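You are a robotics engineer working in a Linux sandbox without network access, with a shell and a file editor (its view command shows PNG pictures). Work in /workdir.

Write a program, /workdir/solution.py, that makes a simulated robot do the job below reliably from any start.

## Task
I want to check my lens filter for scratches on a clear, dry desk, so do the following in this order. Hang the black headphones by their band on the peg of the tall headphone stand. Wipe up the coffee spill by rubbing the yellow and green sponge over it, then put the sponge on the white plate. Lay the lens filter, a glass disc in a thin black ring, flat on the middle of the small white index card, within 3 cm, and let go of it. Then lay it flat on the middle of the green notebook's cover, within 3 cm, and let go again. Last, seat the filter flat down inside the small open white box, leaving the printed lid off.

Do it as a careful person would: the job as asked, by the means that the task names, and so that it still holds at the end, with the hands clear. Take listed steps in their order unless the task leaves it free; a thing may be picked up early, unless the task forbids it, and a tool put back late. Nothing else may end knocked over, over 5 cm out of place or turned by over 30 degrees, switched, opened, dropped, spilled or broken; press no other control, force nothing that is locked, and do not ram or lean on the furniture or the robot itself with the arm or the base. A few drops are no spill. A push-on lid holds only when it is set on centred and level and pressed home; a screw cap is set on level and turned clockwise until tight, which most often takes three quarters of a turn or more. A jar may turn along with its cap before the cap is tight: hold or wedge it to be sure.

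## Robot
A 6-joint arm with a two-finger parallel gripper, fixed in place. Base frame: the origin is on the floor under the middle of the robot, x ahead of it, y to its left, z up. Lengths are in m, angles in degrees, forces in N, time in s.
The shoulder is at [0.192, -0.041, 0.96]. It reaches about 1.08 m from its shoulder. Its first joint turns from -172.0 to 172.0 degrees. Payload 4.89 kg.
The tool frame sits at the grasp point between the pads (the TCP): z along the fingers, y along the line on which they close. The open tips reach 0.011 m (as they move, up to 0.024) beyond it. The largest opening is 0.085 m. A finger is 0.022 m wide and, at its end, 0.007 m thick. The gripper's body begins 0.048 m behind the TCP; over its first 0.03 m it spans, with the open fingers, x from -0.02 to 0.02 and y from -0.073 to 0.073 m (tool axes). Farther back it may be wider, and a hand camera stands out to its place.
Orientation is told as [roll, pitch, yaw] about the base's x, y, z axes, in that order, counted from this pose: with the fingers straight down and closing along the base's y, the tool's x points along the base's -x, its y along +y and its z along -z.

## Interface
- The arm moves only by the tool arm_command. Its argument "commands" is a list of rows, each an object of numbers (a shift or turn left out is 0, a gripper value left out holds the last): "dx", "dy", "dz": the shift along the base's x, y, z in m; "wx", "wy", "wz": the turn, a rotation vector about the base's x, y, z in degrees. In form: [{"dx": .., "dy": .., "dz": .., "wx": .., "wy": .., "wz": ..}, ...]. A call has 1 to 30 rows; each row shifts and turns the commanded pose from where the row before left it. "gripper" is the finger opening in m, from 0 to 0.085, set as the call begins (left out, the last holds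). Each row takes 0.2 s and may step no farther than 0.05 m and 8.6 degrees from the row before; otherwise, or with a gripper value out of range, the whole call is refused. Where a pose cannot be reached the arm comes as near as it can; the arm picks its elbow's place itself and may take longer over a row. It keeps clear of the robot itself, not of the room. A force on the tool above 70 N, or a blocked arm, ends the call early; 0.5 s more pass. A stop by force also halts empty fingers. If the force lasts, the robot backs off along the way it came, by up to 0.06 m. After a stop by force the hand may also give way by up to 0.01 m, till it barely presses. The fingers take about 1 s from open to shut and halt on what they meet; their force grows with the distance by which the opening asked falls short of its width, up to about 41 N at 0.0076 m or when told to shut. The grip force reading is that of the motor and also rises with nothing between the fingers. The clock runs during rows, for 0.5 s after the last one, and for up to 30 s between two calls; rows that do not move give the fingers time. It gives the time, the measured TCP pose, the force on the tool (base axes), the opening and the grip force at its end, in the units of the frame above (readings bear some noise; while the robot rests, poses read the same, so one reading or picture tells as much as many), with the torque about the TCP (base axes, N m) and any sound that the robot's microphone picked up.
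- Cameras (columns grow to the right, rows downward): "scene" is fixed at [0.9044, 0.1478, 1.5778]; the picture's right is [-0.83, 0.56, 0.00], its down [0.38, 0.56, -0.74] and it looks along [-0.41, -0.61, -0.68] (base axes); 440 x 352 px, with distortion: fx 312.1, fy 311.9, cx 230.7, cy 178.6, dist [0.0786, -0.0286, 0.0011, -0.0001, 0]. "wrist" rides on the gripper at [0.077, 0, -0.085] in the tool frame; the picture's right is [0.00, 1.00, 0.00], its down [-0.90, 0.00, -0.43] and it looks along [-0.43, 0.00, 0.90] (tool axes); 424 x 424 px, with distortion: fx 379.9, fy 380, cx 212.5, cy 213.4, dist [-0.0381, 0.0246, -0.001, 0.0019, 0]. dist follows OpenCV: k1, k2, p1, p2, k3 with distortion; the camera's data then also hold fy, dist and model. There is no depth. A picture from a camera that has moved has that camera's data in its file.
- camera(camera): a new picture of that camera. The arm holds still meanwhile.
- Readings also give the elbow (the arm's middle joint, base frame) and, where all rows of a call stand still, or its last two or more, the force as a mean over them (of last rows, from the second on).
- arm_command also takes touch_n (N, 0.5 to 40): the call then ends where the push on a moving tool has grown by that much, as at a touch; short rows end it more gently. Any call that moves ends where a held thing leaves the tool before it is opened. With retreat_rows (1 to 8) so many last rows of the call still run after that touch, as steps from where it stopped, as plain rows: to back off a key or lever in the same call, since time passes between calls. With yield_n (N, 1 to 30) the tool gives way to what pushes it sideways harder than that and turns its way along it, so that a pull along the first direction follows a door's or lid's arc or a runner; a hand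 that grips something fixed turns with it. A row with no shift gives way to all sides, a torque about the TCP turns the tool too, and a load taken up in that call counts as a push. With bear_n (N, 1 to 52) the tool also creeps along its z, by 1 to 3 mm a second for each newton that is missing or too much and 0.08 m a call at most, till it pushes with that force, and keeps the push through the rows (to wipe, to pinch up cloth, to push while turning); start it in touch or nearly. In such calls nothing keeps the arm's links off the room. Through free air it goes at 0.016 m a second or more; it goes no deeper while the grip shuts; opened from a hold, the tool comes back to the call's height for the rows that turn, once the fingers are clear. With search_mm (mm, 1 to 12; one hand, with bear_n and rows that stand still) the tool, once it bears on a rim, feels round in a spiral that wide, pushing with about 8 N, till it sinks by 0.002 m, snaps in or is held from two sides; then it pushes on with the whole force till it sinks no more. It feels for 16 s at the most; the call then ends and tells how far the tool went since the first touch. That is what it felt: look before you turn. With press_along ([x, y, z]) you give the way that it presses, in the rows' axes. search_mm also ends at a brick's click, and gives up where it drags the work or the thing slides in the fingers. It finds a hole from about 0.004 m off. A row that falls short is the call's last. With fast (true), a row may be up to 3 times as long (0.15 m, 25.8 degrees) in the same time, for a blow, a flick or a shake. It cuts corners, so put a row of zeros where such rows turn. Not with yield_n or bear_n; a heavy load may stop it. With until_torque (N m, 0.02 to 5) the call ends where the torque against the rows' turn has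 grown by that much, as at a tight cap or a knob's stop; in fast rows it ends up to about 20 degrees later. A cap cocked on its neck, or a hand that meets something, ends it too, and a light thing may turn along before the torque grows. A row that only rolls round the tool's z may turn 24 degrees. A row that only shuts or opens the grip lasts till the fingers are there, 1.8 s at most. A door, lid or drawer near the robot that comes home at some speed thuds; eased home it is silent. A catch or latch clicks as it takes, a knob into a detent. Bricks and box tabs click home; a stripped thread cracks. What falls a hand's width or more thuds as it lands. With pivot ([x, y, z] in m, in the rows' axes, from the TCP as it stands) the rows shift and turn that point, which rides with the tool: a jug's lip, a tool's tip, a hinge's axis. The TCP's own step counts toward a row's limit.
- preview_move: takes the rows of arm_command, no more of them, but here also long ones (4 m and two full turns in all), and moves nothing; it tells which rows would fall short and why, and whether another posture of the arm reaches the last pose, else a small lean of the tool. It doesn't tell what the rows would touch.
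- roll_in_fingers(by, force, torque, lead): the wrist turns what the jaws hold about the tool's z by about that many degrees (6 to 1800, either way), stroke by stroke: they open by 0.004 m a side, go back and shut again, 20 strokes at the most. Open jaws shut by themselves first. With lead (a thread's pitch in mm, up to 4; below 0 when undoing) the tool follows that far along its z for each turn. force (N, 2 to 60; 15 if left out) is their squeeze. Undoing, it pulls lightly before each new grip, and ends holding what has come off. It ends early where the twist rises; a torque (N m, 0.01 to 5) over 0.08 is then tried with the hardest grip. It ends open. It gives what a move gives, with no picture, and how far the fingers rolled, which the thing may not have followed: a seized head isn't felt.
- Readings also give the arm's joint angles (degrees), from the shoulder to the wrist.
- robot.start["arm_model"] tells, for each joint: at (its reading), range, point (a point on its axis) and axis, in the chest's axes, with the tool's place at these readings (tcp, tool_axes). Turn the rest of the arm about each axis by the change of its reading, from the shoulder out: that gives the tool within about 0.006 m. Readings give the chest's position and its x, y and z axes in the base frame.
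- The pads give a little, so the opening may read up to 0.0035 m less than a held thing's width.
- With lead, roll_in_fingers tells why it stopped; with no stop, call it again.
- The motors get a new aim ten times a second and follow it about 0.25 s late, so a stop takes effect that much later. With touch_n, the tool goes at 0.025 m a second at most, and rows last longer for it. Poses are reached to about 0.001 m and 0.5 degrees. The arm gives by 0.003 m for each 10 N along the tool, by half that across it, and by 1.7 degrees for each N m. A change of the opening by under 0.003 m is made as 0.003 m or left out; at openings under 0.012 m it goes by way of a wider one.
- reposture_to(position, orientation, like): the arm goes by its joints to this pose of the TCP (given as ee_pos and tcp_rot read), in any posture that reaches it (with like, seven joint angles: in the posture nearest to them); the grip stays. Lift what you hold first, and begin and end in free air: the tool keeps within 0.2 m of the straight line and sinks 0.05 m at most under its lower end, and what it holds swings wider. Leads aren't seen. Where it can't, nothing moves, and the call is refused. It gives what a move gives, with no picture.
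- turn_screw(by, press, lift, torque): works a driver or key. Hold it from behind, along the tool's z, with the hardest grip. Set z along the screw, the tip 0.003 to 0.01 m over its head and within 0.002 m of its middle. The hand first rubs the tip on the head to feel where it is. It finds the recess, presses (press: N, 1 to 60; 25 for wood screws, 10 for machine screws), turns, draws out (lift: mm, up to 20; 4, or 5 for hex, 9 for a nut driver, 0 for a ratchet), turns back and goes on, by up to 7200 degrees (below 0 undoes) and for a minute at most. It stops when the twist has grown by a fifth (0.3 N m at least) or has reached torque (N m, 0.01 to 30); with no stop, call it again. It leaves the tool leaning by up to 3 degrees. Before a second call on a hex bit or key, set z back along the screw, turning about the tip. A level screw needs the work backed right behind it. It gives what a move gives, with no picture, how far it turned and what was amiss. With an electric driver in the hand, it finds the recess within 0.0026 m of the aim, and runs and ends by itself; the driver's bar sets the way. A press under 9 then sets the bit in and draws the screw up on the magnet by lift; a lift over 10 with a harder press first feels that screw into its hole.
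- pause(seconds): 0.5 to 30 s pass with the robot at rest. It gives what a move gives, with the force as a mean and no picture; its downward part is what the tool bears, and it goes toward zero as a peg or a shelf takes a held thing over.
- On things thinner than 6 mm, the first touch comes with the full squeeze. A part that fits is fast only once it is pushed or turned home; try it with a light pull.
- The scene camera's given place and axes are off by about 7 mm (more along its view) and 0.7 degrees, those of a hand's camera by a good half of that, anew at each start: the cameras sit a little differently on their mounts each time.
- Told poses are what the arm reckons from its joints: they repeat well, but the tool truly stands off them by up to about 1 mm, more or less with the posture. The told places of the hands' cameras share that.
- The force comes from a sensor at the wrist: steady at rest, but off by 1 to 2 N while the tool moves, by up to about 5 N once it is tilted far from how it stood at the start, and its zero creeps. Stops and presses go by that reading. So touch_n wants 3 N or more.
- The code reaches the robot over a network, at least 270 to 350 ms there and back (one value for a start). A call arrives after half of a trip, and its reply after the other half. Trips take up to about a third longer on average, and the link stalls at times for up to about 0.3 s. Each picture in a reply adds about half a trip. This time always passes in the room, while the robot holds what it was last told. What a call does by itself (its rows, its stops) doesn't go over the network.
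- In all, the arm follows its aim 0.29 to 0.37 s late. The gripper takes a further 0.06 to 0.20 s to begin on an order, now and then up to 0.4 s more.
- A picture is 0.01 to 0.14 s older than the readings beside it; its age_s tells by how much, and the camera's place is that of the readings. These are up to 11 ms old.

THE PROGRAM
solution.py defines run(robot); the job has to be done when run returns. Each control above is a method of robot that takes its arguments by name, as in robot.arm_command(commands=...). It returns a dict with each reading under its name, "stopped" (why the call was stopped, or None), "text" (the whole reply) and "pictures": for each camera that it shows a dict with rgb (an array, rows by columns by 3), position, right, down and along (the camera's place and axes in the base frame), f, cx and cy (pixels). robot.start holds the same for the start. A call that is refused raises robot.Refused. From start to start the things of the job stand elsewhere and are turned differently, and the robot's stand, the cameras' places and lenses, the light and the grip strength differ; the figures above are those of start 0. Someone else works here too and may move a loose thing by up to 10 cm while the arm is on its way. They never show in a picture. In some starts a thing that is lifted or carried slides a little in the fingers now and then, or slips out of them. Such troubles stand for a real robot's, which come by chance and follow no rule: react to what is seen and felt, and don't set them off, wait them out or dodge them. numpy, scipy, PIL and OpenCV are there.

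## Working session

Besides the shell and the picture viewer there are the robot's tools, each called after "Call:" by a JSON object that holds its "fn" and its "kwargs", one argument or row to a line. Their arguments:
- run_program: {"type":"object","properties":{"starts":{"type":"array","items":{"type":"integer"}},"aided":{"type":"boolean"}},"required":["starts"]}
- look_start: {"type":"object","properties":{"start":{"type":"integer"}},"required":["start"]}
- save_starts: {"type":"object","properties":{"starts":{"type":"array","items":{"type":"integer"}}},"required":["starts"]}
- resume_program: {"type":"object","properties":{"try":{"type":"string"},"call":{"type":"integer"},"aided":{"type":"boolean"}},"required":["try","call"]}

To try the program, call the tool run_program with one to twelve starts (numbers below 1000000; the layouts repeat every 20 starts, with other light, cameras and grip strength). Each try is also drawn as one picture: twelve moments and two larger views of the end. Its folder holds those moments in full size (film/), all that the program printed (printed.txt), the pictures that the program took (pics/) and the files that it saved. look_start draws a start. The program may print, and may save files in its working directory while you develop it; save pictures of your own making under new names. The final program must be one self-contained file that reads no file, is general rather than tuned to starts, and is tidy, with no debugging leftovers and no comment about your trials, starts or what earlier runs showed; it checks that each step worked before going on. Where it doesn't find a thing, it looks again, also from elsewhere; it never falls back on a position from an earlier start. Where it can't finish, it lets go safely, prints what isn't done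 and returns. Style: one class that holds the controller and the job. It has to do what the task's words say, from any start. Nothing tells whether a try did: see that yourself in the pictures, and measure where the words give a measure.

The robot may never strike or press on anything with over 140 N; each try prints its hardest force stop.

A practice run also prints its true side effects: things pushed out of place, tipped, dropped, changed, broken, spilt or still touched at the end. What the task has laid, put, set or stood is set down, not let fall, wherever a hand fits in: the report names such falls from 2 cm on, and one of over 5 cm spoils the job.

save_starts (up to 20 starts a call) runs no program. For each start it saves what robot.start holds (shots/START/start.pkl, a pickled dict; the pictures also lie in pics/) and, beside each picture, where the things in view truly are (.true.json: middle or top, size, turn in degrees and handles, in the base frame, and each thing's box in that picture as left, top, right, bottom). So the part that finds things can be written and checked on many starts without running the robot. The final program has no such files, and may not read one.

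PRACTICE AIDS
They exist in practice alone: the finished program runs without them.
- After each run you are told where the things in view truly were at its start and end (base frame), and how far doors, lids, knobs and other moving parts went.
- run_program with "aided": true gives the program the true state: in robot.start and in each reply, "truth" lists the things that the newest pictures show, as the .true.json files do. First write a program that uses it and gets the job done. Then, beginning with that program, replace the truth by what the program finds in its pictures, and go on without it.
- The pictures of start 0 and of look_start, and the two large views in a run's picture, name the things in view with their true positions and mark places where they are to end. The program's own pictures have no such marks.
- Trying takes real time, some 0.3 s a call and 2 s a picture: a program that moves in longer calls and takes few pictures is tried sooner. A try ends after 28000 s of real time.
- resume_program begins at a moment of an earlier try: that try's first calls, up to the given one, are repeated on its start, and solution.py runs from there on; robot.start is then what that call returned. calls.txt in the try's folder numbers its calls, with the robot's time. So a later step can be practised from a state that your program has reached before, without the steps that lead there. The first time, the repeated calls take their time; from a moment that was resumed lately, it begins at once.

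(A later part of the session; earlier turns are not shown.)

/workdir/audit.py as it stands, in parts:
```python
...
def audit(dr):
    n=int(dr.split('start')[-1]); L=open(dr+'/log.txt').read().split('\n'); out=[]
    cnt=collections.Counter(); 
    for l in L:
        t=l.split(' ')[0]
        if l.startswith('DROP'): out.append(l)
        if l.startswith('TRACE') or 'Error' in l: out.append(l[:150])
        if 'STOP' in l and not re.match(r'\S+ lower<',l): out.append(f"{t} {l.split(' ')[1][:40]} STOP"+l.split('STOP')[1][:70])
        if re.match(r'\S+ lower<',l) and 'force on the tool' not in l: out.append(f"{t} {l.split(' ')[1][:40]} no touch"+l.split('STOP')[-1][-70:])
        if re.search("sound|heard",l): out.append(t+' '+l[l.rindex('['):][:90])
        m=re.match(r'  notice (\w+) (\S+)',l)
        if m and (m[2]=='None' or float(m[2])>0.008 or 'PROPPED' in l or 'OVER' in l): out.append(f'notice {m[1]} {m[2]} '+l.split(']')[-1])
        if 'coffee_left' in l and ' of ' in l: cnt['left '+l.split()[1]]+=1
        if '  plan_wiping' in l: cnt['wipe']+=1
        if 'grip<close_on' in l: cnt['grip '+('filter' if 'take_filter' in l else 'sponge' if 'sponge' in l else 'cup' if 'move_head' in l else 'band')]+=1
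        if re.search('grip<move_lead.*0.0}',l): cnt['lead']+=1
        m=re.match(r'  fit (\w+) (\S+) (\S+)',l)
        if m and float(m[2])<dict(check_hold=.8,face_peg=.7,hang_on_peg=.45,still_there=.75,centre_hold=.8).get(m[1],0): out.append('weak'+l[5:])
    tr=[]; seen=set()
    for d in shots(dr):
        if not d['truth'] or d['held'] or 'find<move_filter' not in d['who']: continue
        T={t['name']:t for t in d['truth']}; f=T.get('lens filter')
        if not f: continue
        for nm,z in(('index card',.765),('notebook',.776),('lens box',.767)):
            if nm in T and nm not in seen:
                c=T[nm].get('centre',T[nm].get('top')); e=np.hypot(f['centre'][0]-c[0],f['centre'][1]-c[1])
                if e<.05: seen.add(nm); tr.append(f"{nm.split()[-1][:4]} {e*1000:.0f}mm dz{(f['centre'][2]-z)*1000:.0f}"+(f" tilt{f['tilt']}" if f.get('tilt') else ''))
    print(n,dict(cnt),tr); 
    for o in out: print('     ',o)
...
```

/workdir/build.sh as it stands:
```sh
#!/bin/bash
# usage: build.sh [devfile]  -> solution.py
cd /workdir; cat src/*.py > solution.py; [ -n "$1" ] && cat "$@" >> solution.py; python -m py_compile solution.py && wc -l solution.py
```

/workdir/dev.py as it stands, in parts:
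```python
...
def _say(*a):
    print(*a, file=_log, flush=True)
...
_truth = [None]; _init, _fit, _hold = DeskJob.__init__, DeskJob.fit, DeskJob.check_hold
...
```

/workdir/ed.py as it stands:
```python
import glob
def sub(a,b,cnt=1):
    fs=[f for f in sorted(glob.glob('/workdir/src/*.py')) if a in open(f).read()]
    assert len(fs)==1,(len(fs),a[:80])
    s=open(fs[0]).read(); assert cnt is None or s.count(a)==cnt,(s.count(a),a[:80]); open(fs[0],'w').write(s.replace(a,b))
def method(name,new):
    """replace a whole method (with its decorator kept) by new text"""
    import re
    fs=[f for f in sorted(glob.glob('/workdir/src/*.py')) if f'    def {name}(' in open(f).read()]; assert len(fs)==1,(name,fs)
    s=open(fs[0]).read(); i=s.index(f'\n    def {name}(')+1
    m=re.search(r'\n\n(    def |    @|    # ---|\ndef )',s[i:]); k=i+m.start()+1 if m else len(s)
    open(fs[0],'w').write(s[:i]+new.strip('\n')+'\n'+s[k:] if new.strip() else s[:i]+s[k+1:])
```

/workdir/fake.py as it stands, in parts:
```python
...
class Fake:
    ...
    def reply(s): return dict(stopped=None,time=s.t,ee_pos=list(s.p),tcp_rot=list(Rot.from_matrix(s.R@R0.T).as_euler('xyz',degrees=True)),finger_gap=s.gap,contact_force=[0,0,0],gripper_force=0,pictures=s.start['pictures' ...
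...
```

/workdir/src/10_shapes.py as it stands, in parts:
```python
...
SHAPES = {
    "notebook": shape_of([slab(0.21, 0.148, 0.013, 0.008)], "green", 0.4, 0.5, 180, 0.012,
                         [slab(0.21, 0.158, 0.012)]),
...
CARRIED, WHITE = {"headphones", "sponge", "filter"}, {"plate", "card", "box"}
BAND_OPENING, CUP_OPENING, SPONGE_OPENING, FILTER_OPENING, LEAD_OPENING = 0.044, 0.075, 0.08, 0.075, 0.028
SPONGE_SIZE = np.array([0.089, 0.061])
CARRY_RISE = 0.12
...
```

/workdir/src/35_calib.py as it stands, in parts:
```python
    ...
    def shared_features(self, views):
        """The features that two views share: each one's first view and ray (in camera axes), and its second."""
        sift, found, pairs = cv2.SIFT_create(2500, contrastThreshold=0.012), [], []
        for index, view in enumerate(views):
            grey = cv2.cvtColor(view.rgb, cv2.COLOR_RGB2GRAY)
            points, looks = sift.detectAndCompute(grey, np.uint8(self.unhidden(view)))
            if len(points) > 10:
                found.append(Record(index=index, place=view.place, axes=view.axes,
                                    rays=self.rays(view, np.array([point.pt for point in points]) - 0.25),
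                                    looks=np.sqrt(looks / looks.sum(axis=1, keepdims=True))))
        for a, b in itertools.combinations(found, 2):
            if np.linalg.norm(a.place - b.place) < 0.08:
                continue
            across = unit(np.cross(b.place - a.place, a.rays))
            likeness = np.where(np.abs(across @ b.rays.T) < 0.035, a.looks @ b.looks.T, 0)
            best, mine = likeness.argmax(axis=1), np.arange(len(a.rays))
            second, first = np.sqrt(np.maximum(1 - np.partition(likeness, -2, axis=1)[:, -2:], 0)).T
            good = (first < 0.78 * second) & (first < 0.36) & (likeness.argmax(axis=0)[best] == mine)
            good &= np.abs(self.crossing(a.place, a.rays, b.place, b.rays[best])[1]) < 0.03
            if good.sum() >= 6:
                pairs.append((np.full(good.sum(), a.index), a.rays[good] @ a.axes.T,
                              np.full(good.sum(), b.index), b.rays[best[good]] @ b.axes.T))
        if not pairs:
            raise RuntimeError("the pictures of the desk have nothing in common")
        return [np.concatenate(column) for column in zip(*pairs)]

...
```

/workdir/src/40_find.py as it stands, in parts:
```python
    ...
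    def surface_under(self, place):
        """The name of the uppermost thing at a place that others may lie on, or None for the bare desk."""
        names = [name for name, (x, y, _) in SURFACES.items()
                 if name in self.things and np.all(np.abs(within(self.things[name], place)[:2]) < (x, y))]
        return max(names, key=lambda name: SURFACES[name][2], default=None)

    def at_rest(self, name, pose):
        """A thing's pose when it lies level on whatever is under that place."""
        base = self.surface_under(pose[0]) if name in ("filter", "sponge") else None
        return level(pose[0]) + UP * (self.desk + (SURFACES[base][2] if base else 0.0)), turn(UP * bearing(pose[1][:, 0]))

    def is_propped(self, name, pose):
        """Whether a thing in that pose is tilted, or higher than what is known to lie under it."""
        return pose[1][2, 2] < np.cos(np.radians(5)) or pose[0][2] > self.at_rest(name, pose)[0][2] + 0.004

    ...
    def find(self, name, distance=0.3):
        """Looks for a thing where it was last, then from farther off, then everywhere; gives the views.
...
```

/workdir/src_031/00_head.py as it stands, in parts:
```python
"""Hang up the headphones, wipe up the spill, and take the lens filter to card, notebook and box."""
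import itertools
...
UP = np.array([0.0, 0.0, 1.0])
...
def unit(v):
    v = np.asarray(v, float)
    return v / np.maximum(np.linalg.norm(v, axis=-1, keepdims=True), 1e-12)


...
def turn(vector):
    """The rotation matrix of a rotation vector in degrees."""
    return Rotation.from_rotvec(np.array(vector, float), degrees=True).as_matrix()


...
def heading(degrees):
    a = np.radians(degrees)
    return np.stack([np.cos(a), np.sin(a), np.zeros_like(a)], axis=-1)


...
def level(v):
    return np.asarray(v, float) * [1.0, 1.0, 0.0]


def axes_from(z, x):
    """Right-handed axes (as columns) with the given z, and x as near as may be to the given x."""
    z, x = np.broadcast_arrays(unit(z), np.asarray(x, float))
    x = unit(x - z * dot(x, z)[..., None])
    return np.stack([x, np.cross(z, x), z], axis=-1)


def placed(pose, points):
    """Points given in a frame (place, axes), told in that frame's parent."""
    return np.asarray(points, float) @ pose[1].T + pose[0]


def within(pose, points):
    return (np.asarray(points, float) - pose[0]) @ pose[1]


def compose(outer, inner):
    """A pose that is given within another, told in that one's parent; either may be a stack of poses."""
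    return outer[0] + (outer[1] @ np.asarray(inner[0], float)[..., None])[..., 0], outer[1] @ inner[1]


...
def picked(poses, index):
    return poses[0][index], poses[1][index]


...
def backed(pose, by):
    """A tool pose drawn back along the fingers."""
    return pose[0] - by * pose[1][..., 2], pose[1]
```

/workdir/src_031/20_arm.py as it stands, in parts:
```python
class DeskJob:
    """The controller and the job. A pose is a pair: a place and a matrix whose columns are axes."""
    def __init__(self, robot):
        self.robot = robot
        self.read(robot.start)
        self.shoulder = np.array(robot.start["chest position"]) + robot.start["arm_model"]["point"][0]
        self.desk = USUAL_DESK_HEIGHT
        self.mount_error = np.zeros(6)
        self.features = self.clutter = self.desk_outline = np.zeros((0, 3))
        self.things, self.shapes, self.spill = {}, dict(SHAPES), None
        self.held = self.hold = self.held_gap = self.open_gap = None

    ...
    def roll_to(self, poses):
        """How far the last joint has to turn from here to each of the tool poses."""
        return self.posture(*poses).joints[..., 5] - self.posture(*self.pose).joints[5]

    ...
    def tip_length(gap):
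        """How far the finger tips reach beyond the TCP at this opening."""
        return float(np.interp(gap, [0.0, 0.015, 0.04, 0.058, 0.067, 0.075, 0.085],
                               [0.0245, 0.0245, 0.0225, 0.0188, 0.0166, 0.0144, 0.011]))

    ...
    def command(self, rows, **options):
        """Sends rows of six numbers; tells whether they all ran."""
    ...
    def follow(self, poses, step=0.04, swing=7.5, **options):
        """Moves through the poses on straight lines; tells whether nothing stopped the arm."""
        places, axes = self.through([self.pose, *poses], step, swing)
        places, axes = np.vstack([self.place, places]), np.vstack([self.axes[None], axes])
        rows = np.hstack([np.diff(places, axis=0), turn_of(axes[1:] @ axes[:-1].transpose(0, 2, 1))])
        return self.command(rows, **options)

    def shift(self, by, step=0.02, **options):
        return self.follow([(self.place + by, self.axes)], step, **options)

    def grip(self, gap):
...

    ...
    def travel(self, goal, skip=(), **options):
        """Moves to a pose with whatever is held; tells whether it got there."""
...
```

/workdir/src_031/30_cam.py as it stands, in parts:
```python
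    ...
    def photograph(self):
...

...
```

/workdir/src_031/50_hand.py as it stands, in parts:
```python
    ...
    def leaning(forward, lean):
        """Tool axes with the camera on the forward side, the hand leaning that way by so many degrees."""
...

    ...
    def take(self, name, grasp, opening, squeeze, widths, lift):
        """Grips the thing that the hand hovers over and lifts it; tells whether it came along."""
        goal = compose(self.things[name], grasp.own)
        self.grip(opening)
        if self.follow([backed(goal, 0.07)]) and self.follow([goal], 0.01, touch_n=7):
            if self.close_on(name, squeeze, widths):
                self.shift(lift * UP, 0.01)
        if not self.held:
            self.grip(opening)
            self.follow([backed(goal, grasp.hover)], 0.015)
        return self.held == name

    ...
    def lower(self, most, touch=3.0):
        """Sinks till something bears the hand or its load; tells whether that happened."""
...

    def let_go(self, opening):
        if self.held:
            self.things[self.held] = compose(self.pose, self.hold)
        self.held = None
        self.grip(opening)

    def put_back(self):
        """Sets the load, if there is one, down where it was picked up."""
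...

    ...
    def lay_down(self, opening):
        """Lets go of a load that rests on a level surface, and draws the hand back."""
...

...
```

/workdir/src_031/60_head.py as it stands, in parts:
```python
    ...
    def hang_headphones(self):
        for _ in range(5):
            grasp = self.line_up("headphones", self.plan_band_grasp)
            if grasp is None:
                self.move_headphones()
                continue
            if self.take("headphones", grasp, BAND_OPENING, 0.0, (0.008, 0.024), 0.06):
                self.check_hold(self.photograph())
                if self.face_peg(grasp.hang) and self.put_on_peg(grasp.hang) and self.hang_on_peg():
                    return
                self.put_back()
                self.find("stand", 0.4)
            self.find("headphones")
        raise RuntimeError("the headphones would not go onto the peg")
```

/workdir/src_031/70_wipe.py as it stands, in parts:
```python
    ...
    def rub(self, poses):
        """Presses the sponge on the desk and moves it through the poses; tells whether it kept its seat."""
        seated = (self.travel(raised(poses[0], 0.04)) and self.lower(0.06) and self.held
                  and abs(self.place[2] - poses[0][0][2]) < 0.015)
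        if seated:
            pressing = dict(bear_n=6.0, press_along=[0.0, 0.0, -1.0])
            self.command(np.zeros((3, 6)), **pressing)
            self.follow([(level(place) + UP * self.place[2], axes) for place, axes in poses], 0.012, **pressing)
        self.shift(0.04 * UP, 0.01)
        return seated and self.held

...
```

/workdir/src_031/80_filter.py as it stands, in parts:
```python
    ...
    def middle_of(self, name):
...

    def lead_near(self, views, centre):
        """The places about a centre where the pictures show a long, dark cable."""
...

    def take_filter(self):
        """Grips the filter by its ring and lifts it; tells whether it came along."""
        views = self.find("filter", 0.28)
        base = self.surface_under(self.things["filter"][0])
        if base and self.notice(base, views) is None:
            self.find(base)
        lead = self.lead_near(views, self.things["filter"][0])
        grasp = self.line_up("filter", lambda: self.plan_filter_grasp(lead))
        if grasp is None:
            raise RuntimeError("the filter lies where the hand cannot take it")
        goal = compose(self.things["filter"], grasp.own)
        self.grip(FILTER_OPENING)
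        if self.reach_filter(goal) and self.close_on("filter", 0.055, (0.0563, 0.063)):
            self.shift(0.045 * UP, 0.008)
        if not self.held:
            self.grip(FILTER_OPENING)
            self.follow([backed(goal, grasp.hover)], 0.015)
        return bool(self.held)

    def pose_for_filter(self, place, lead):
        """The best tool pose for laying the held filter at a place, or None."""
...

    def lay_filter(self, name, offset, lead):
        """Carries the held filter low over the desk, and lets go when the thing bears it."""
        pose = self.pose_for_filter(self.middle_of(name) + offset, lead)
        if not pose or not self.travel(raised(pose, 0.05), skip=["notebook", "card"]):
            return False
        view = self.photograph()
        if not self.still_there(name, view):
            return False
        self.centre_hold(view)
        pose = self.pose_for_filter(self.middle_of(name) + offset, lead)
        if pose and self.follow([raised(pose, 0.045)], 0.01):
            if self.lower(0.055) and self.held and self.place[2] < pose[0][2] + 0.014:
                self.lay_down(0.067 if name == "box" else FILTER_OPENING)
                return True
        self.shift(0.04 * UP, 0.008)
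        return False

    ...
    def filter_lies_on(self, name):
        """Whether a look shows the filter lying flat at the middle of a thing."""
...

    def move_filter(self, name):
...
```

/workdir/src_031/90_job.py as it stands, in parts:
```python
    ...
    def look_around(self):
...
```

```bash
cd /workdir && python - <<'E'
from ed import *
sub('''    def take_filter(self):
''','''    def lies_askew_in_box(self):
        """Whether the filter lies in the box so that the fingers find no room beside it."""
        lying = self.things["filter"]
        return (self.surface_under(lying[0]) == "box"
                and (self.is_propped("filter", lying) or abs(within(self.things["box"], lying[0])[0]) > 0.004))

    def draw_to_middle(self):
        """Presses the shut fingers on the low side of the filter's ring, and draws it to the box's middle."""
        lying, middle = self.things["filter"], self.middle_of("box")
        way = unit(level(middle - lying[0] + 0.1 * lying[1][:, 2]))
        spot = placed((lying[0], axes_from(lying[1][:, 2], way)), [0.025, 0.0, 0.007])
        axes = self.leaning(np.cross(UP, [way, -way]), np.zeros(2))
        hovers = spot + 0.04 * UP - self.tip_length(0.0) * axes[..., 2], axes
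        for i in np.argsort(np.abs(self.roll_to(hovers))):
            if self.travel(picked(hovers, i), gripper=0.0):
                if self.lower(0.07):
                    self.press_through([(self.place + level(middle + 0.025 * way - spot), self.axes)], 4.0, 0.003)
                self.shift(0.06 * UP)
                return

    def take_filter(self):
''')
sub('''            self.find(base)
        lead = self.lead_near(views, self.things["filter"][0])
''','''            self.find(base)
        if self.lies_askew_in_box():
            self.draw_to_middle()
            return False
        lead = self.lead_near(views, self.things["filter"][0])
''')
sub('''        goal = compose(self.things["filter"], grasp.own)
        self.grip(FILTER_OPENING)
''','''        goal, opening = compose(self.things["filter"], grasp.own), BOX_OPENING if base == "box" else FILTER_OPENING
        self.grip(opening)
''')
sub('''            self.grip(FILTER_OPENING)
            self.follow([backed(goal, grasp.hover)], 0.015)''','''            self.grip(opening)
            self.follow([backed(goal, grasp.hover)], 0.015)''')
sub('''self.lay_down(0.067 if name == "box" else FILTER_OPENING)''','''self.lay_down(BOX_OPENING if name == "box" else FILTER_OPENING)''')
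sub('''BAND_OPENING, CUP_OPENING, SPONGE_OPENING, FILTER_OPENING, LEAD_OPENING = 0.044, 0.075, 0.08, 0.075, 0.028
''','''BAND_OPENING, CUP_OPENING, SPONGE_OPENING = 0.044, 0.075, 0.08
FILTER_OPENING, BOX_OPENING, LEAD_OPENING = 0.075, 0.068, 0.028
''')
sub('''            self.put_back()
        raise RuntimeError(f"the filter would not stay at the middle of the {name}")''','''            self.put_back()
        if not self.filter_lies_on(name):
            raise RuntimeError(f"the filter would not stay at the middle of the {name}")''')
sub('''            pressing = dict(bear_n=6.0, press_along=[0.0, 0.0, -1.0])
            self.command(np.zeros((3, 6)), **pressing)
            self.follow([(level(place) + UP * self.place[2], axes) for place, axes in poses], 0.012, **pressing)
''','''            self.press_through(poses, 6.0, 0.012)
''')
sub('''    def let_go(self, opening):''','''    def press_through(self, poses, force, step):
        """Bears down on what the hand or its load touches, and moves level through the poses."""
        pressing = dict(bear_n=force, press_along=[0.0, 0.0, -1.0])
        self.command(np.zeros((3, 6)), **pressing)
        self.follow([(level(place) + UP * self.place[2], axes) for place, axes in poses], step, **pressing)

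    def let_go(self, opening):''')
E
cat > boxdrop.py <<'E'

# ---- practice-only: let the filter fall over the box and exercise the recovery
def _tell(self, tag):
    self.photograph(); T = {t['name']: t for t in _truth[0] or []}; f, b = T.get('lens filter'), T.get('lens box')
    if f and b:
        c = b.get('top', b.get('centre')); d = (np.array(f['centre']) - c) @ turn(UP * b['yaw'])
        s = f"{tag} true off {np.round(d * 1000)} tilt {f.get('tilt')} box {c} {b['yaw']}"
    else: s = f'{tag} unseen'
    _say('TELL', s); print(s)
def _work(self):
    rng = np.random.default_rng(int(abs(self.robot.start['pictures']['scene']['position'][0]) * 1e6))
    self.look_around(); none = np.zeros((0, 3))
    for k in range(3):
        try:
            for _ in range(4):
                if self.take_filter(): break
            self.find('box', 0.3) if False else None
            a = rng.uniform(0, 360); off = self.things['box'][1] @ (heading(a) * [0.049, 0.0365, 0] * rng.uniform(0.3, 0.85))
            pose = self.pose_for_filter(self.middle_of('box'), none)
            self.travel((pose[0] + off + 0.05 * UP, pose[1]), skip=['notebook', 'card'])
            self.things['filter'] = self.at_rest('filter', compose(self.pose, self.hold)); self.held = None
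            self.grip(0.07); self.shift(0.06 * UP); _tell(self, 'dropped')
            t = self.reply['time']; self.move_filter('box'); _tell(self, 'done %.0fs' % (self.reply['time'] - t))
        except Exception as e:
            _say('TRACE', _tb.format_exc()); _tell(self, 'FAILED ' + str(e)); break
DeskJob.work = _work
E
./build.sh dev.py boxdrop.py
```

```text
1767 solution.py
```

Call:
{"fn": "run_program", "kwargs": {
  "starts": [320,321,303,305,317,318],
  "aided": true
}}

```text
start 320: the program ran to its end; ended at 268 s after 131 calls; force stops 0; side effects: sponge was laid on the spill, not wiped over it; picture: runs/032_start320/film.png
truly, at the start (base frame, m): headphones middle [0.219, -0.965, 0.802], turned -135.0 degrees; headphone stand top [0.704, -0.648, 1.036], turned -135.0 degrees; sponge middle [0.743, -0.219, 0.776]; side plate middle [0.842, -0.459, 0.77], turned -135.0 degrees; lens filter middle [0.163, -0.714, 0.763], turned -135.0 degrees; index card middle [0.424, -0.735, 0.761], turned -135.0 degrees; notebook middle [0.46, -0.53, 0.766], turned -135.0 degrees; lens box top [0.276, -0.629, 0.764], turned -135.0 degrees
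truly, at the end (base frame, m): headphones middle [0.219, -0.965, 0.802], turned -135.0 degrees; headphone stand top [0.704, -0.648, 1.036], turned -135.0 degrees; sponge middle [0.743, -0.219, 0.776]; side plate middle [0.842, -0.459, 0.77], turned -135.0 degrees; lens filter middle [0.272, -0.63, 0.781], turned -149.0 degrees; index card middle [0.424, -0.735, 0.761], turned -135.0 degrees; notebook middle [0.46, -0.53, 0.766], turned -135.0 degrees; lens box top [0.268, -0.622, 0.764], turned -136.0 degrees; filter box middle [0.268, -0.622, 0.775], turned -136.0 degrees; headphone lead middle [0.215, -0.945, 0.77]; memory stick middle [0.599, -0.815, 0.764], turned -123.0 degrees; memory stick middle [0.635, -0.779, 0.764], turned -148.0 degrees; headphone stand middle [0.707, -0.65, 0.901], turned -135.0 degrees
truly, parts that move: space key slides from 0 (shut) to 4 (open) mm: -0 at the start, -0 to -0 on the way, -0 at the end; curved monitor turns from -8 (shut) to 14 (open) degrees: -0 at the start, -0 to -0 on the way, -0 at the end; escape key slides from 0 (shut) to 4 (open) mm: -0 at the start, -0 to -0 on the way, -0 at the end; backtick key slides from 0 (shut) to 4 (open) mm: -0 at the start, -0 to -0 on the way, -0 at the end; function one key slides from 0 (shut) to 4 (open) mm: -0 at the start, -0 to -0 on the way, -0 at the end; tab key slides from 0 (shut) to 4 (open) mm: -0 at the start, -0 to -0 on the way, -0 at the end; one key slides from 0 (shut) to 4 (open) mm: -0 at the start, -0 to -0 on the way, -0 at the end; caps lock key slides from 0 (shut) to 4 (open) mm: -0 at the start, -0 to -0 on the way, -0 at the end
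dropped true off [ 5. 21. 20.] tilt 35 box [0.276, -0.629, 0.764] -135.0
FAILED the filter would not stay at the middle of the box true off [ 3.  9. 17.] tilt 27 box [0.268, -0.622, 0.764] -136.0

start 321: the program ran to its end; ended at 301 s after 154 calls; force stops 0; side effects: sponge was laid on the spill, not wiped over it; picture: runs/032_start321/film.png
truly, at the start (base frame, m): headphones middle [0.29, -0.824, 0.802], turned -135.0 degrees; headphone stand top [0.775, -0.506, 1.036], turned -135.0 degrees; sponge middle [0.793, -0.045, 0.776]; side plate middle [0.853, -0.313, 0.77], turned -37.0 degrees; lens filter middle [0.31, -0.599, 0.763], turned -82.0 degrees; index card middle [0.495, -0.594, 0.761], turned -135.0 degrees; notebook middle [0.505, -0.337, 0.766], turned -62.0 degrees; lens box top [0.414, -0.523, 0.764], turned 132.0 degrees; microphone middle [-0.162, -0.691, 1.199], turned to -0.0 degrees (shut -90.0, open 90.0); control key middle [0.055, -0.676, 0.785], slid to -0.0 (shut 0.0, open 0.004); caps lock key middle [0.084, -0.701, 0.788], slid to -0.0 (shut 0.0, open 0.004); backtick key middle [0.12, -0.715, 0.792], slid to -0.0 (shut 0.0, open 0.004); tab key middle [0.101, -0.709, 0.79], slid to -0.0 (shut 0.0, open 0.004); shift key middle [0.066, -0.694, 0.787], slid to -0.0 (shut 0.0, open 0.004); escape key middle [0.14, -0.728, 0.795], slid to -0.0 (shut 0.0, open 0.004); one key middle [0.109, -0.731, 0.792], slid to -0.0 (shut 0.0, open 0.004)
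truly, at the end (base frame, m): headphones middle [0.29, -0.824, 0.802], turned -135.0 degrees; headphone stand top [0.775, -0.506, 1.036], turned -135.0 degrees; sponge middle [0.793, -0.045, 0.776]; side plate middle [0.853, -0.313, 0.77], turned -37.0 degrees; index card middle [0.495, -0.594, 0.761], turned -135.0 degrees; notebook middle [0.505, -0.337, 0.766], turned -62.0 degrees
truly, parts that move: microphone turns from -90 (shut) to 90 (open) degrees: -0 at the start, -0 to -0 on the way, -0 at the end; control key slides from 0 (shut) to 4 (open) mm: -0 at the start, -0 to -0 on the way, -0 at the end; caps lock key slides from 0 (shut) to 4 (open) mm: -0 at the start, -0 to -0 on the way, -0 at the end; backtick key slides from 0 (shut) to 4 (open) mm: -0 at the start, -0 to -0 on the way, -0 at the end; tab key slides from 0 (shut) to 4 (open) mm: -0 at the start, -0 to -0 on the way, -0 at the end; shift key slides from 0 (shut) to 4 (open) mm: -0 at the start, -0 to -0 on the way, -0 at the end; escape key slides from 0 (shut) to 4 (open) mm: -0 at the start, -0 to -0 on the way, -0 at the end; one key slides from 0 (shut) to 4 (open) mm: -0 at the start, -0 to -0 on the way, -0 at the end
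dropped true off [15.  2.  3.] tilt 0 box [0.414, -0.523, 0.764] 132.0
done 63s true off [0. 0. 3.] tilt 0 box [0.415, -0.523, 0.764] 132.0
dropped true off [17. 13. 18.] tilt 30 box [0.414, -0.524, 0.764] 132.0
FAILED the filter can no longer be seen true off [15.  5.  3.] tilt 0 box [0.417, -0.523, 0.764] 133.0

start 303: the program ran to its end; ended at 611 s after 331 calls; force stops 0; side effects: sponge was laid on the spill, not wiped over it; picture: runs/032_start303/film.png
truly, at the start (base frame, m): headphones middle [0.113, -0.93, 0.802], turned -135.0 degrees; headphone stand top [0.598, -0.612, 1.036], turned -135.0 degrees; sponge middle [0.709, -0.138, 0.776]; side plate middle [0.709, -0.438, 0.77], turned 145.0 degrees; lens filter middle [0.084, -0.684, 0.763], turned 118.0 degrees; index card middle [0.318, -0.7, 0.761], turned -135.0 degrees; notebook middle [0.384, -0.517, 0.766], turned 138.0 degrees; lens box top [0.224, -0.636, 0.764], turned -123.0 degrees
truly, at the end (base frame, m): headphones middle [0.113, -0.93, 0.802], turned -135.0 degrees; headphone stand top [0.598, -0.612, 1.036], turned -135.0 degrees; sponge middle [0.709, -0.138, 0.776]; side plate middle [0.709, -0.438, 0.77], turned 145.0 degrees; lens filter middle [0.241, -0.648, 0.767], turned 157.0 degrees; index card middle [0.318, -0.7, 0.761], turned -135.0 degrees; notebook middle [0.384, -0.517, 0.766], turned 138.0 degrees; lens box top [0.239, -0.647, 0.764], turned -126.0 degrees; filter box middle [0.239, -0.647, 0.775], turned -126.0 degrees; memory stick middle [0.493, -0.78, 0.764], turned -123.0 degrees; headphone lead middle [0.109, -0.91, 0.77]; memory stick middle [0.529, -0.743, 0.764], turned -148.0 degrees; card and stick reader middle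 [0.526, -0.874, 0.773], turned -135.0 degrees; headphone stand middle [0.601, -0.615, 0.901], turned -135.0 degrees; shift key middle [-0.111, -0.8, 0.787], slid to -0.0 (shut 0.0, open 0.004); curved monitor middle [0.224, -1.095, 1.077], turned to -0.0 degrees (shut -8.0, open 14.0)
truly, parts that move: space key slides from 0 (shut) to 4 (open) mm: -0 at the start, -0 to -0 on the way, -0 at the end; curved monitor turns from -8 (shut) to 14 (open) degrees: -0 at the start, -0 to -0 on the way, -0 at the end; escape key slides from 0 (shut) to 4 (open) mm: -0 at the start, -0 to -0 on the way, -0 at the end; backtick key slides from 0 (shut) to 4 (open) mm: -0 at the start, -0 to -0 on the way, -0 at the end; function one key slides from 0 (shut) to 4 (open) mm: -0 at the start, -0 to -0 on the way, -0 at the end; tab key slides from 0 (shut) to 4 (open) mm: -0 at the start, -0 to -0 on the way, -0 at the end; shift key slides from 0 (shut) to 4 (open) mm: -0 at the start, -0 to -0 on the way, -0 at the end
dropped true off [-15. -17.  19.] tilt 32 box [0.225, -0.635, 0.764] -124.0
done 125s true off [0. 1. 3.] tilt 0 box [0.228, -0.641, 0.764] -124.0
dropped true off [-32.  12.  30.] tilt 0 box [0.229, -0.641, 0.764] -124.0
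done 196s true off [0. 1. 3.] tilt 0 box [0.222, -0.647, 0.764] -124.0
dropped true off [ 18. -24.  21.] tilt 40 box [0.222, -0.647, 0.764] -124.0
done 130s true off [-0.  2.  3.] tilt 0 box [0.239, -0.647, 0.764] -126.0

start 305: the program ran to its end; ended at 370 s after 188 calls; force stops 0; side effects: sponge was laid on the spill, not wiped over it; picture: runs/032_start305/film.png
truly, at the start (base frame, m): headphones middle [0.29, -0.895, 0.802], turned -135.0 degrees; headphone stand top [0.775, -0.577, 1.036], turned -135.0 degrees; sponge middle [0.839, -0.027, 0.776]; side plate middle [0.912, -0.389, 0.77], turned -135.0 degrees; lens filter middle [0.218, -0.655, 0.763], turned -15.0 degrees; index card middle [0.477, -0.646, 0.761], turned -85.0 degrees; notebook middle [0.554, -0.513, 0.766], turned -134.0 degrees; lens box top [0.334, -0.514, 0.764], turned -8.0 degrees
truly, at the end (base frame, m): headphones middle [0.29, -0.895, 0.802], turned -135.0 degrees; headphone stand top [0.775, -0.577, 1.036], turned -135.0 degrees; sponge middle [0.839, -0.027, 0.776]; side plate middle [0.912, -0.389, 0.77], turned -135.0 degrees; lens filter middle [0.332, -0.518, 0.781], turned -90.0 degrees; index card middle [0.477, -0.646, 0.761], turned -85.0 degrees; notebook middle [0.554, -0.513, 0.766], turned -134.0 degrees; lens box top [0.307, -0.519, 0.764], turned -8.0 degrees; filter box middle [0.307, -0.519, 0.775], turned -8.0 degrees; escape key middle [0.14, -0.799, 0.795], slid to -0.0 (shut 0.0, open 0.004); backtick key middle [0.12, -0.786, 0.792], slid to -0.0 (shut 0.0, open 0.004); tab key middle [0.101, -0.78, 0.79], slid to -0.0 (shut 0.0, open 0.004); caps lock key middle [0.084, -0.771, 0.788], slid to -0.0 (shut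 0.0, open 0.004); one key middle [0.109, -0.802, 0.792], slid to -0.0 (shut 0.0, open 0.004); function one key middle [0.127, -0.819, 0.795], slid to -0.0 (shut 0.0, open 0.004); control key middle [0.055, -0.747, 0.785], slid to -0.0 (shut 0.0, open 0.004)
truly, parts that move: escape key slides from 0 (shut) to 4 (open) mm: -0 at the start, -0 to -0 on the way, -0 at the end; backtick key slides from 0 (shut) to 4 (open) mm: -0 at the start, -0 to -0 on the way, -0 at the end; tab key slides from 0 (shut) to 4 (open) mm: -0 at the start, -0 to -0 on the way, -0 at the end; function one key slides from 0 (shut) to 4 (open) mm: -0 at the start, -0 to -0 on the way, -0 at the end; one key slides from 0 (shut) to 4 (open) mm: -0 at the start, -0 to -0 on the way, -0 at the end; caps lock key slides from 0 (shut) to 4 (open) mm: -0 at the start, -0 to -0 on the way, -0 at the end; q key slides from 0 (shut) to 4 (open) mm: -0 at the start, -0 to -0 on the way, -0 at the end; control key slides from 0 (shut) to 4 (open) mm: -0 at the start, -0 to -0 on the way, -0 at the end
dropped true off [-17.  -3.   3.] tilt 0 box [0.333, -0.514, 0.764] -8.0
done 68s true off [ 0. -1.  3.] tilt 0 box [0.332, -0.514, 0.764] -8.0
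dropped true off [36. 11. 30.] tilt 0 box [0.332, -0.514, 0.764] -8.0
FAILED the filter would not stay at the middle of the box true off [25.  4. 17.] tilt 29 box [0.307, -0.519, 0.764] -8.0

start 317: the program ran to its end; ended at 422 s after 223 calls; force stops 0; side effects: sponge was laid on the spill, not wiped over it; picture: runs/032_start317/film.png
truly, at the start (base frame, m): headphones middle [0.113, -0.93, 0.802], turned -135.0 degrees; headphone stand top [0.598, -0.612, 1.036], turned -135.0 degrees; sponge middle [0.636, -0.184, 0.776]; side plate middle [0.735, -0.424, 0.77], turned -135.0 degrees; lens filter middle [0.057, -0.679, 0.763], turned -135.0 degrees; index card middle [0.318, -0.7, 0.761], turned -135.0 degrees; notebook middle [0.354, -0.495, 0.766], turned -135.0 degrees; lens box top [0.17, -0.594, 0.764], turned -135.0 degrees; microphone middle [-0.339, -0.797, 1.199], turned to -0.0 degrees (shut -90.0, open 90.0); backtick key middle [-0.057, -0.821, 0.792], slid to -0.0 (shut 0.0, open 0.004); tab key middle [-0.075, -0.815, 0.79], slid to -0.0 (shut 0.0, open 0.004); caps lock key middle [-0.093, -0.807, 0.788], slid to -0.0 (shut 0.0, open 0.004); one key middle [-0.067, -0.837, 0.792], slid to -0.0 (shut 0.0, open 0.004); shift key middle [-0.111, -0.8, 0.787], slid to -0.0 (shut 0.0, open 0.004); escape key middle [-0.037, -0.834, 0.795], slid to -0.0 (shut 0.0, open 0.004); q key middle [-0.088, -0.835, 0.79], slid to -0.0 (shut 0.0, open 0.004)
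truly, at the end (base frame, m): headphones middle [0.113, -0.93, 0.802], turned -135.0 degrees; headphone stand top [0.598, -0.612, 1.036], turned -135.0 degrees; sponge middle [0.636, -0.184, 0.776]; side plate middle [0.735, -0.424, 0.77], turned -135.0 degrees; lens filter middle [0.175, -0.583, 0.767], turned -105.0 degrees; index card middle [0.318, -0.7, 0.761], turned -135.0 degrees; notebook middle [0.354, -0.495, 0.766], turned -135.0 degrees; lens box top [0.166, -0.594, 0.764], turned -135.0 degrees; headphone stand middle [0.601, -0.615, 0.901], turned -135.0 degrees; filter box middle [0.166, -0.594, 0.775], turned -135.0 degrees; memory stick middle [0.529, -0.743, 0.764], turned -148.0 degrees; memory stick middle [0.493, -0.78, 0.764], turned -123.0 degrees
truly, parts that move: microphone turns from -90 (shut) to 90 (open) degrees: -0 at the start, -0 to -0 on the way, -0 at the end; backtick key slides from 0 (shut) to 4 (open) mm: -0 at the start, -0 to -0 on the way, -0 at the end; tab key slides from 0 (shut) to 4 (open) mm: -0 at the start, -0 to -0 on the way, -0 at the end; caps lock key slides from 0 (shut) to 4 (open) mm: -0 at the start, -0 to -0 on the way, -0 at the end; one key slides from 0 (shut) to 4 (open) mm: -0 at the start, -0 to -0 on the way, -0 at the end; shift key slides from 0 (shut) to 4 (open) mm: -0 at the start, -0 to -0 on the way, -0 at the end; escape key slides from 0 (shut) to 4 (open) mm: -0 at the start, -0 to -0 on the way, -0 at the end; q key slides from 0 (shut) to 4 (open) mm: -0 at the start, -0 to -0 on the way, -0 at the end
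dropped true off [-17.  21.  20.] tilt 35 box [0.17, -0.594, 0.764] -135.0
done 208s true off [0. 0. 3.] tilt 0 box [0.165, -0.59, 0.764] -135.0
dropped true off [-17. -13.  18.] tilt 29 box [0.165, -0.59, 0.764] -135.0
FAILED the filter lies where the hand cannot take it true off [-14.  -1.   3.] tilt 0 box [0.166, -0.594, 0.764] -135.0

start 318: the program ran to its end; ended at 410 s after 223 calls; force stops 0; side effects: sponge was laid on the spill, not wiped over it; picture: runs/032_start318/film.png
truly, at the start (base frame, m): headphones middle [0.184, -1.001, 0.802], turned -135.0 degrees; headphone stand top [0.669, -0.683, 1.036], turned -135.0 degrees; sponge middle [0.714, -0.183, 0.776]; side plate middle [0.784, -0.532, 0.77], turned 134.0 degrees; lens filter middle [0.118, -0.784, 0.765], turned -42.0 degrees; index card middle [0.345, -0.789, 0.761], turned 146.0 degrees; notebook middle [0.444, -0.561, 0.766], turned 78.0 degrees; lens box top [0.272, -0.672, 0.764], turned -111.0 degrees; microphone middle [-0.268, -0.868, 1.199], turned to -0.0 degrees (shut -90.0, open 90.0)
truly, at the end (base frame, m): headphones middle [0.184, -1.001, 0.802], turned -135.0 degrees; headphone stand top [0.669, -0.683, 1.036], turned -135.0 degrees; sponge middle [0.714, -0.183, 0.776]; side plate middle [0.784, -0.532, 0.77], turned 134.0 degrees; lens filter middle [0.26, -0.661, 0.781], turned 21.0 degrees; index card middle [0.345, -0.789, 0.761], turned 146.0 degrees; notebook middle [0.444, -0.561, 0.766], turned 78.0 degrees; lens box top [0.268, -0.669, 0.764], turned -112.0 degrees; filter box middle [0.268, -0.669, 0.775], turned -112.0 degrees; memory stick middle [0.563, -0.851, 0.764], turned -123.0 degrees; headphone lead middle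 [0.179, -0.981, 0.77]; memory stick middle [0.6, -0.814, 0.764], turned -148.0 degrees; headphone stand middle [0.672, -0.686, 0.901], turned -135.0 degrees; shift key middle [-0.04, -0.871, 0.787], slid to -0.0 (shut 0.0, open 0.004)
truly, parts that move: microphone turns from -90 (shut) to 90 (open) degrees: -0 at the start, -0 to -0 on the way, -0 at the end; shift key slides from 0 (shut) to 4 (open) mm: -0 at the start, -0 to -0 on the way, -0 at the end; space key slides from 0 (shut) to 4 (open) mm: -0 at the start, -0 to -0 on the way, -0 at the end; curved monitor turns from -8 (shut) to 14 (open) degrees: -0 at the start, -0 to -0 on the way, -0 at the end; escape key slides from 0 (shut) to 4 (open) mm: -0 at the start, -0 to -0 on the way, -0 at the end; backtick key slides from 0 (shut) to 4 (open) mm: -0 at the start, -0 to -0 on the way, -0 at the end; tab key slides from 0 (shut) to 4 (open) mm: -0 at the start, -0 to -0 on the way, -0 at the end; caps lock key slides from 0 (shut) to 4 (open) mm: -0 at the start, -0 to -0 on the way, -0 at the end
dropped true off [17. 18. 19.] tilt 33 box [0.272, -0.672, 0.764] -111.0
done 127s true off [-1.  2.  3.] tilt 0 box [0.265, -0.668, 0.764] -111.0
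dropped true off [ -9. -19.  20.] tilt 34 box [0.265, -0.668, 0.764] -111.0
FAILED the filter would not stay at the middle of the box true off [ -4. -10.  17.] tilt 29 box [0.268, -0.669, 0.764] -112.0
```

```bash
cd /workdir && for n in 320 321 317; do echo == $n; sed -n '/TELL dropped/,$p' runs/032_start$n/log.txt | grep -E "TELL|notice filter|lower<draw|press_through|STOP|search filter" | cut -c1-170 | sed 's/<take_filter<move_filter[^ ]*//; s/{.bear_n.*\]}//; s/ q \[.*\]//' | head -46; done
```

```text
== 320
TELL dropped true off [ 5. 21. 20.] tilt 35 box [0.276, -0.629, 0.764] -135.0
  search filter (0.96, 1.0, array([ 0.288, -0.649,  0.781]))
  notice filter 0.0183 [ 0.2882 -0.6488  0.7809] 8 PROPPED 36 
120.4 lower<draw_to_middle 18 {'touch_n': 3.0} p [ 0.2722 -0.6298  0.7988] F [0.3, 0.4, 0.5] gap 0.0 30.9 STOP s
122.1 press_through<draw_to_middle 3  p [ 0.2723 -0.6299  0.7987] F [-0.2, 1.4, 4.9] gap
124.9 press_through<draw_to_middle 9  p [ 0.2584 -0.6105  0.7882] F [0.1, -0.3, 0.3] gap 0.0
  notice filter 0.0073 [ 0.2837 -0.6452  0.7767] 8 PROPPED 36 
142.9 lower<draw_to_middle 18 {'touch_n': 3.0} p [ 0.2672 -0.6271  0.7993] F [-0.4, 0.1, 0.7] gap 0.0 29.5 STOP 
144.6 press_through<draw_to_middle 3  p [ 0.2672 -0.6271  0.7993] F [-0.2, 0.8, 3.1] gap
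147.0 press_through<draw_to_middle 7  p [ 0.2577 -0.6105  0.7916] F [0.5, -0.1, 0.3] gap 0.0
  notice filter 0.0029 [ 0.2823 -0.6434  0.7751] 8 PROPPED 36 
164.6 lower<draw_to_middle 18 {'touch_n': 3.0} p [ 0.2658 -0.6257  0.7992] F [-0.7, 0.1, 0.9] gap 0.0 30.9 STOP 
166.2 press_through<draw_to_middle 3  p [ 0.2658 -0.6258  0.7992] F [-0.7, 1.1, 4.7] gap
168.6 press_through<draw_to_middle 7  p [ 0.2561 -0.6095  0.7918] F [0.0, -0.1, 0.3] gap 0.0
  search filter (0.93, 1.0, array([ 0.281, -0.639,  0.779]))
  notice filter 0.0061 [ 0.281  -0.6392  0.779 ] 5 PROPPED 31 
188.3 lower<draw_to_middle 18 {'touch_n': 3.0} p [ 0.2642 -0.6216  0.7987] F [-0.7, 0.1, 1.0] gap 0.0 32.3 STOP 
189.9 press_through<draw_to_middle 3  p [ 0.2642 -0.6216  0.7987] F [-1.0, 1.1, 5.2] gap
192.2 press_through<draw_to_middle 6  p [ 0.2554 -0.608   0.7924] F [0.1, 0.5, 0.3] gap 0.0 
  notice filter 0.0038 [ 0.2788 -0.6373  0.7772] 3 PROPPED 31 
211.9 lower<draw_to_middle 18 {'touch_n': 3.0} p [ 0.2618 -0.619   0.7985] F [-0.1, 0.0, 0.8] gap 0.0 29.9 STOP 
213.6 press_through<draw_to_middle 3  p [ 0.2618 -0.619   0.7985] F [-0.1, 1.3, 4.6] gap
215.6 press_through<draw_to_middle 5  p [ 0.2536 -0.6073  0.7933] F [0.3, 0.2, 0.0] gap 0.0 
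  notice filter 0.0037 [ 0.2764 -0.6355  0.7754] 2 PROPPED 31 
233.4 lower<draw_to_middle 18 {'touch_n': 3.0} p [ 0.2599 -0.6173  0.7983] F [-0.2, 0.1, 0.6] gap 0.0 31.4 STOP 
235.1 press_through<draw_to_middle 3  p [ 0.2599 -0.6172  0.7983] F [-0.3, 1.4, 5.1] gap
237.1 press_through<draw_to_middle 5  p [ 0.2533 -0.6057  0.7933] F [0.3, 0.3, 0.4] gap 0.0 
  notice filter 0.0036 [ 0.274  -0.6338  0.7737] 2 PROPPED 31 
256.5 lower<draw_to_middle 18 {'touch_n': 3.0} p [ 0.2575 -0.6157  0.7984] F [0.0, 0.1, 1.0] gap 0.0 33.8 STOP s
258.1 press_through<draw_to_middle 3  p [ 0.2575 -0.6157  0.7983] F [-0.1, 1.3, 5.3] gap
260.1 press_through<draw_to_middle 4  p [ 0.2521 -0.6041  0.7949] F [0.1, -0.1, 0.7] gap 0.0
  notice filter 0.0038 [ 0.2727 -0.6309  0.7719] 1 PROPPED 31 
TELL FAILED the filter would not stay at the middle of the box true off [ 3.  9. 17.] tilt 27 box [0.268, -0.622, 0.764] -136.0
== 321
TELL dropped true off [15.  2.  3.] tilt 0 box [0.414, -0.523, 0.764] 132.0
  search filter None
  notice filter 0.0018 [ 0.4002 -0.5123  0.7636] 57  
126.8 lower<draw_to_middle 18 {'touch_n': 3.0} p [ 0.4206 -0.5282  0.7946] F [-0.5, -0.1, 0.7] gap 0.0 30.4 STOP
128.5 press_through<draw_to_middle 3  p [ 0.4205 -0.528   0.7945] F [-1.4, 1.2, 5.8] gap
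130.8 press_through<draw_to_middle 6  p [ 0.4336 -0.5373  0.7946] F [-0.9, 0.6, 2.4] gap 0.0
  search filter (0.86, 1.0, array([ 0.415, -0.522,  0.764]))
  notice filter 0.0174 [ 0.4148 -0.5217  0.7636] 0  
  notice filter 0.0017 [ 0.4159 -0.5209  0.7636] -2  
155.1 lower<reach_filter 6 {'touch_n': 3.0} p [ 0.4163 -0.5215  0.7801] F [0.2, -0.1, 0.8] gap 0.0684 0.8 STOP s
168.2 lower<lay_filter<move_filter<_work 14 {'touch_n': 3.0} p [ 0.4164 -0.5214  0.7855] F [0.3, 0.1, 1.0] gap 0.0601 18.7 STOP stopped 
  notice filter 0.0009 [ 0.4152 -0.5219  0.7636] 1  
TELL done 63s true off [0. 0. 3.] tilt 0 box [0.415, -0.523, 0.764] 132.0
  notice filter 0.0003 [ 0.4153 -0.5221  0.7636] 0  
  notice filter 0.0015 [ 0.4161 -0.521   0.7636] -1  
192.7 lower<reach_filter<take_filter<_work 6 {'touch_n': 3.0} p [ 0.4163 -0.5214  0.7806] F [0.1, -0.2, 1.4] gap 0.0684 0.1 STOP stopped
TELL dropped true off [17. 13. 18.] tilt 30 box [0.414, -0.524, 0.764] 132.0
  search filter None
  notice filter None [ 0.3935 -0.5189  0.7636] 2  
  search filter (0.86, 1.0, array([ 0.392, -0.52 ,  0.78 ]))
  notice filter 0.0163 [ 0.3918 -0.5202  0.7798] -11 PROPPED 26 
224.9 lower<draw_to_middle 18 {'touch_n': 3.0} p [ 0.4158 -0.5126  0.799 ] F [0.3, -0.2, 0.6] gap 0.0 28.0 STOP stoppe
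226.5 press_through<draw_to_middle 3  p [ 0.416  -0.5127  0.7989] F [0.3, 0.7, 4.2] gap 
229.1 press_through<draw_to_middle 8  p [ 0.4383 -0.5149  0.7896] F [0.1, 0.1, 0.3] gap 0.0 
  notice filter 0.0063 [ 0.3926 -0.5146  0.7781] -9 PROPPED 26 
247.5 lower<draw_to_middle 18 {'touch_n': 3.0} p [ 0.4181 -0.5089  0.7992] F [0.7, 0.2, 1.2] gap 0.0 27.1 STOP stopped
249.2 press_through<draw_to_middle 3  p [ 0.4181 -0.5092  0.7992] F [0.5, 0.1, 4.5] gap 
251.9 press_through<draw_to_middle 8  p [ 0.4404 -0.5155  0.7931] F [-1.0, 0.3, 2.7] gap 0.0
  search filter None
  notice filter None [ 0.3926 -0.5146  0.7781] -9 PROPPED 26 
  search filter None
  notice filter None [ 0.3926 -0.5146  0.7781] -9 PROPPED 26 
  search filter None
  notice filter None [ 0.3926 -0.5146  0.7781] -9 PROPPED 26 
  search filter None
TELL FAILED the filter can no longer be seen true off [15.  5.  3.] tilt 0 box [0.417, -0.523, 0.764] 133.0
== 317
TELL dropped true off [-17.  21.  20.] tilt 35 box [0.17, -0.594, 0.764] -135.0
  search filter (0.88, 1.0, array([ 0.199, -0.598,  0.782]))
  notice filter 0.0174 [ 0.199  -0.5979  0.7819] -1 PROPPED 36 
118.9 lower<draw_to_middle 18 {'touch_n': 3.0} p [ 0.1773 -0.5864  0.8004] F [0.1, 0.0, 0.9] gap 0.0 29.6 STOP stopped
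120.4 press_through<draw_to_middle 3  p [ 0.1773 -0.5864  0.8003] F [-0.3, 1.0, 5.2] gap
123.4 press_through<draw_to_middle 10  p [ 0.1497 -0.5797  0.7896] F [0.5, -0.2, 0.4] gap 0.
  notice filter 0.0063 [ 0.1959 -0.5943  0.7785] -1 PROPPED 36 
142.0 lower<draw_to_middle 18 {'touch_n': 3.0} p [ 0.1737 -0.582   0.8002] F [-0.1, 0.3, 0.8] gap 0.0 29.9 STOP stoppe
143.6 press_through<draw_to_middle 3  p [ 0.1737 -0.5821  0.8001] F [-0.3, 1.5, 5.3] gap
146.4 press_through<draw_to_middle 9  p [ 0.1486 -0.5794  0.7913] F [0.3, 0.3, 0.7] gap 0.0 
  search filter (0.81, 1.0, array([ 0.192, -0.593,  0.78 ]))
  notice filter 0.0047 [ 0.1916 -0.593   0.7798] -1 PROPPED 31 
165.0 lower<draw_to_middle 18 {'touch_n': 3.0} p [ 0.1696 -0.5804  0.7995] F [-0.5, 0.0, 0.8] gap 0.0 25.9 STOP stoppe
166.5 press_through<draw_to_middle 3  p [ 0.1695 -0.5804  0.7994] F [-0.2, 0.9, 5.7] gap
169.1 press_through<draw_to_middle 8  p [ 0.1474 -0.5785  0.7929] F [0.4, 0.3, 0.5] gap 0.0 
  search filter (0.78, 1.0, array([ 0.189, -0.591,  0.779]))
  notice filter 0.0042 [ 0.1892 -0.5907  0.7778] -3 PROPPED 31 
187.3 lower<draw_to_middle 18 {'touch_n': 3.0} p [ 0.1677 -0.5777  0.7997] F [-0.2, 0.2, 1.3] gap 0.0 29.9 STOP stoppe
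188.8 press_through<draw_to_middle 3  p [ 0.1682 -0.5772  0.7994] F [-2.1, 0.9, 5.4] gap
191.4 press_through<draw_to_middle 8  p [ 0.1476 -0.5772  0.791 ] F [0.3, 0.0, 0.7] gap 0.0 
  search filter (0.79, 1.0, array([ 0.186, -0.589,  0.778]))
  notice filter 0.0038 [ 0.186  -0.5887  0.778 ] 3 PROPPED 28 
208.9 lower<draw_to_middle 18 {'touch_n': 3.0} p [ 0.164  -0.5763  0.7992] F [-0.3, -0.1, 1.2] gap 0.0 30.0 STOP stopp
210.5 press_through<draw_to_middle 3  p [ 0.1641 -0.5763  0.7992] F [-0.2, 0.3, 3.4] gap
212.8 press_through<draw_to_middle 7  p [ 0.146  -0.5774  0.792 ] F [0.3, -0.4, 0.5] gap 0.0
  search filter (0.78, 1.0, array([ 0.184, -0.587,  0.778]))
  notice filter 0.0031 [ 0.1838 -0.5874  0.7767] 2 PROPPED 28 
230.5 lower<draw_to_middle 18 {'touch_n': 3.0} p [ 0.1623 -0.5735  0.7989] F [-0.2, 0.2, 1.9] gap 0.0 27.3 STOP stoppe
232.1 press_through<draw_to_middle 3  p [ 0.1623 -0.5735  0.7989] F [-0.1, 0.4, 3.3] gap
234.2 press_through<draw_to_middle 6  p [ 0.1463 -0.5769  0.7948] F [2.2, 0.6, 5.0] gap 0.0 
  search filter None
  notice filter None [ 0.1838 -0.5874  0.7767] 2 PROPPED 28 
  search filter None
  notice filter None [ 0.1838 -0.5874  0.7767] 2 PROPPED 28 
  search filter None
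  notice filter None [ 0.1838 -0.5874  0.7767] 2 PROPPED 28 
  search filter (0.71, 1.0, array([ 0.179, -0.585,  0.765]))
292.4 lower<draw_to_middle 18 {'touch_n': 3.0} p [ 0.157  -0.5948  0.7948] F [-0.3, -0.3, 0.8] gap 0.0 29.2 STOP stopp
294.0 press_through<draw_to_middle 3  p [ 0.157  -0.5948  0.7947] F [-0.2, 0.9, 6.0] gap
296.0 press_through<draw_to_middle 5  p [ 0.1441 -0.6005  0.795 ] F [1.2, 0.7, 3.1] gap 0.0 
  search filter None
  notice filter None [ 0.1791 -0.5846  0.7649] -1  
  search filter None
  notice filter None [ 0.1791 -0.5846  0.7649] -1  
  search filter (0.78, 1.0, array([ 0.166, -0.59 ,  0.765]))
  notice filter 0.0148 [ 0.1657 -0.5902  0.7649] -5  
```

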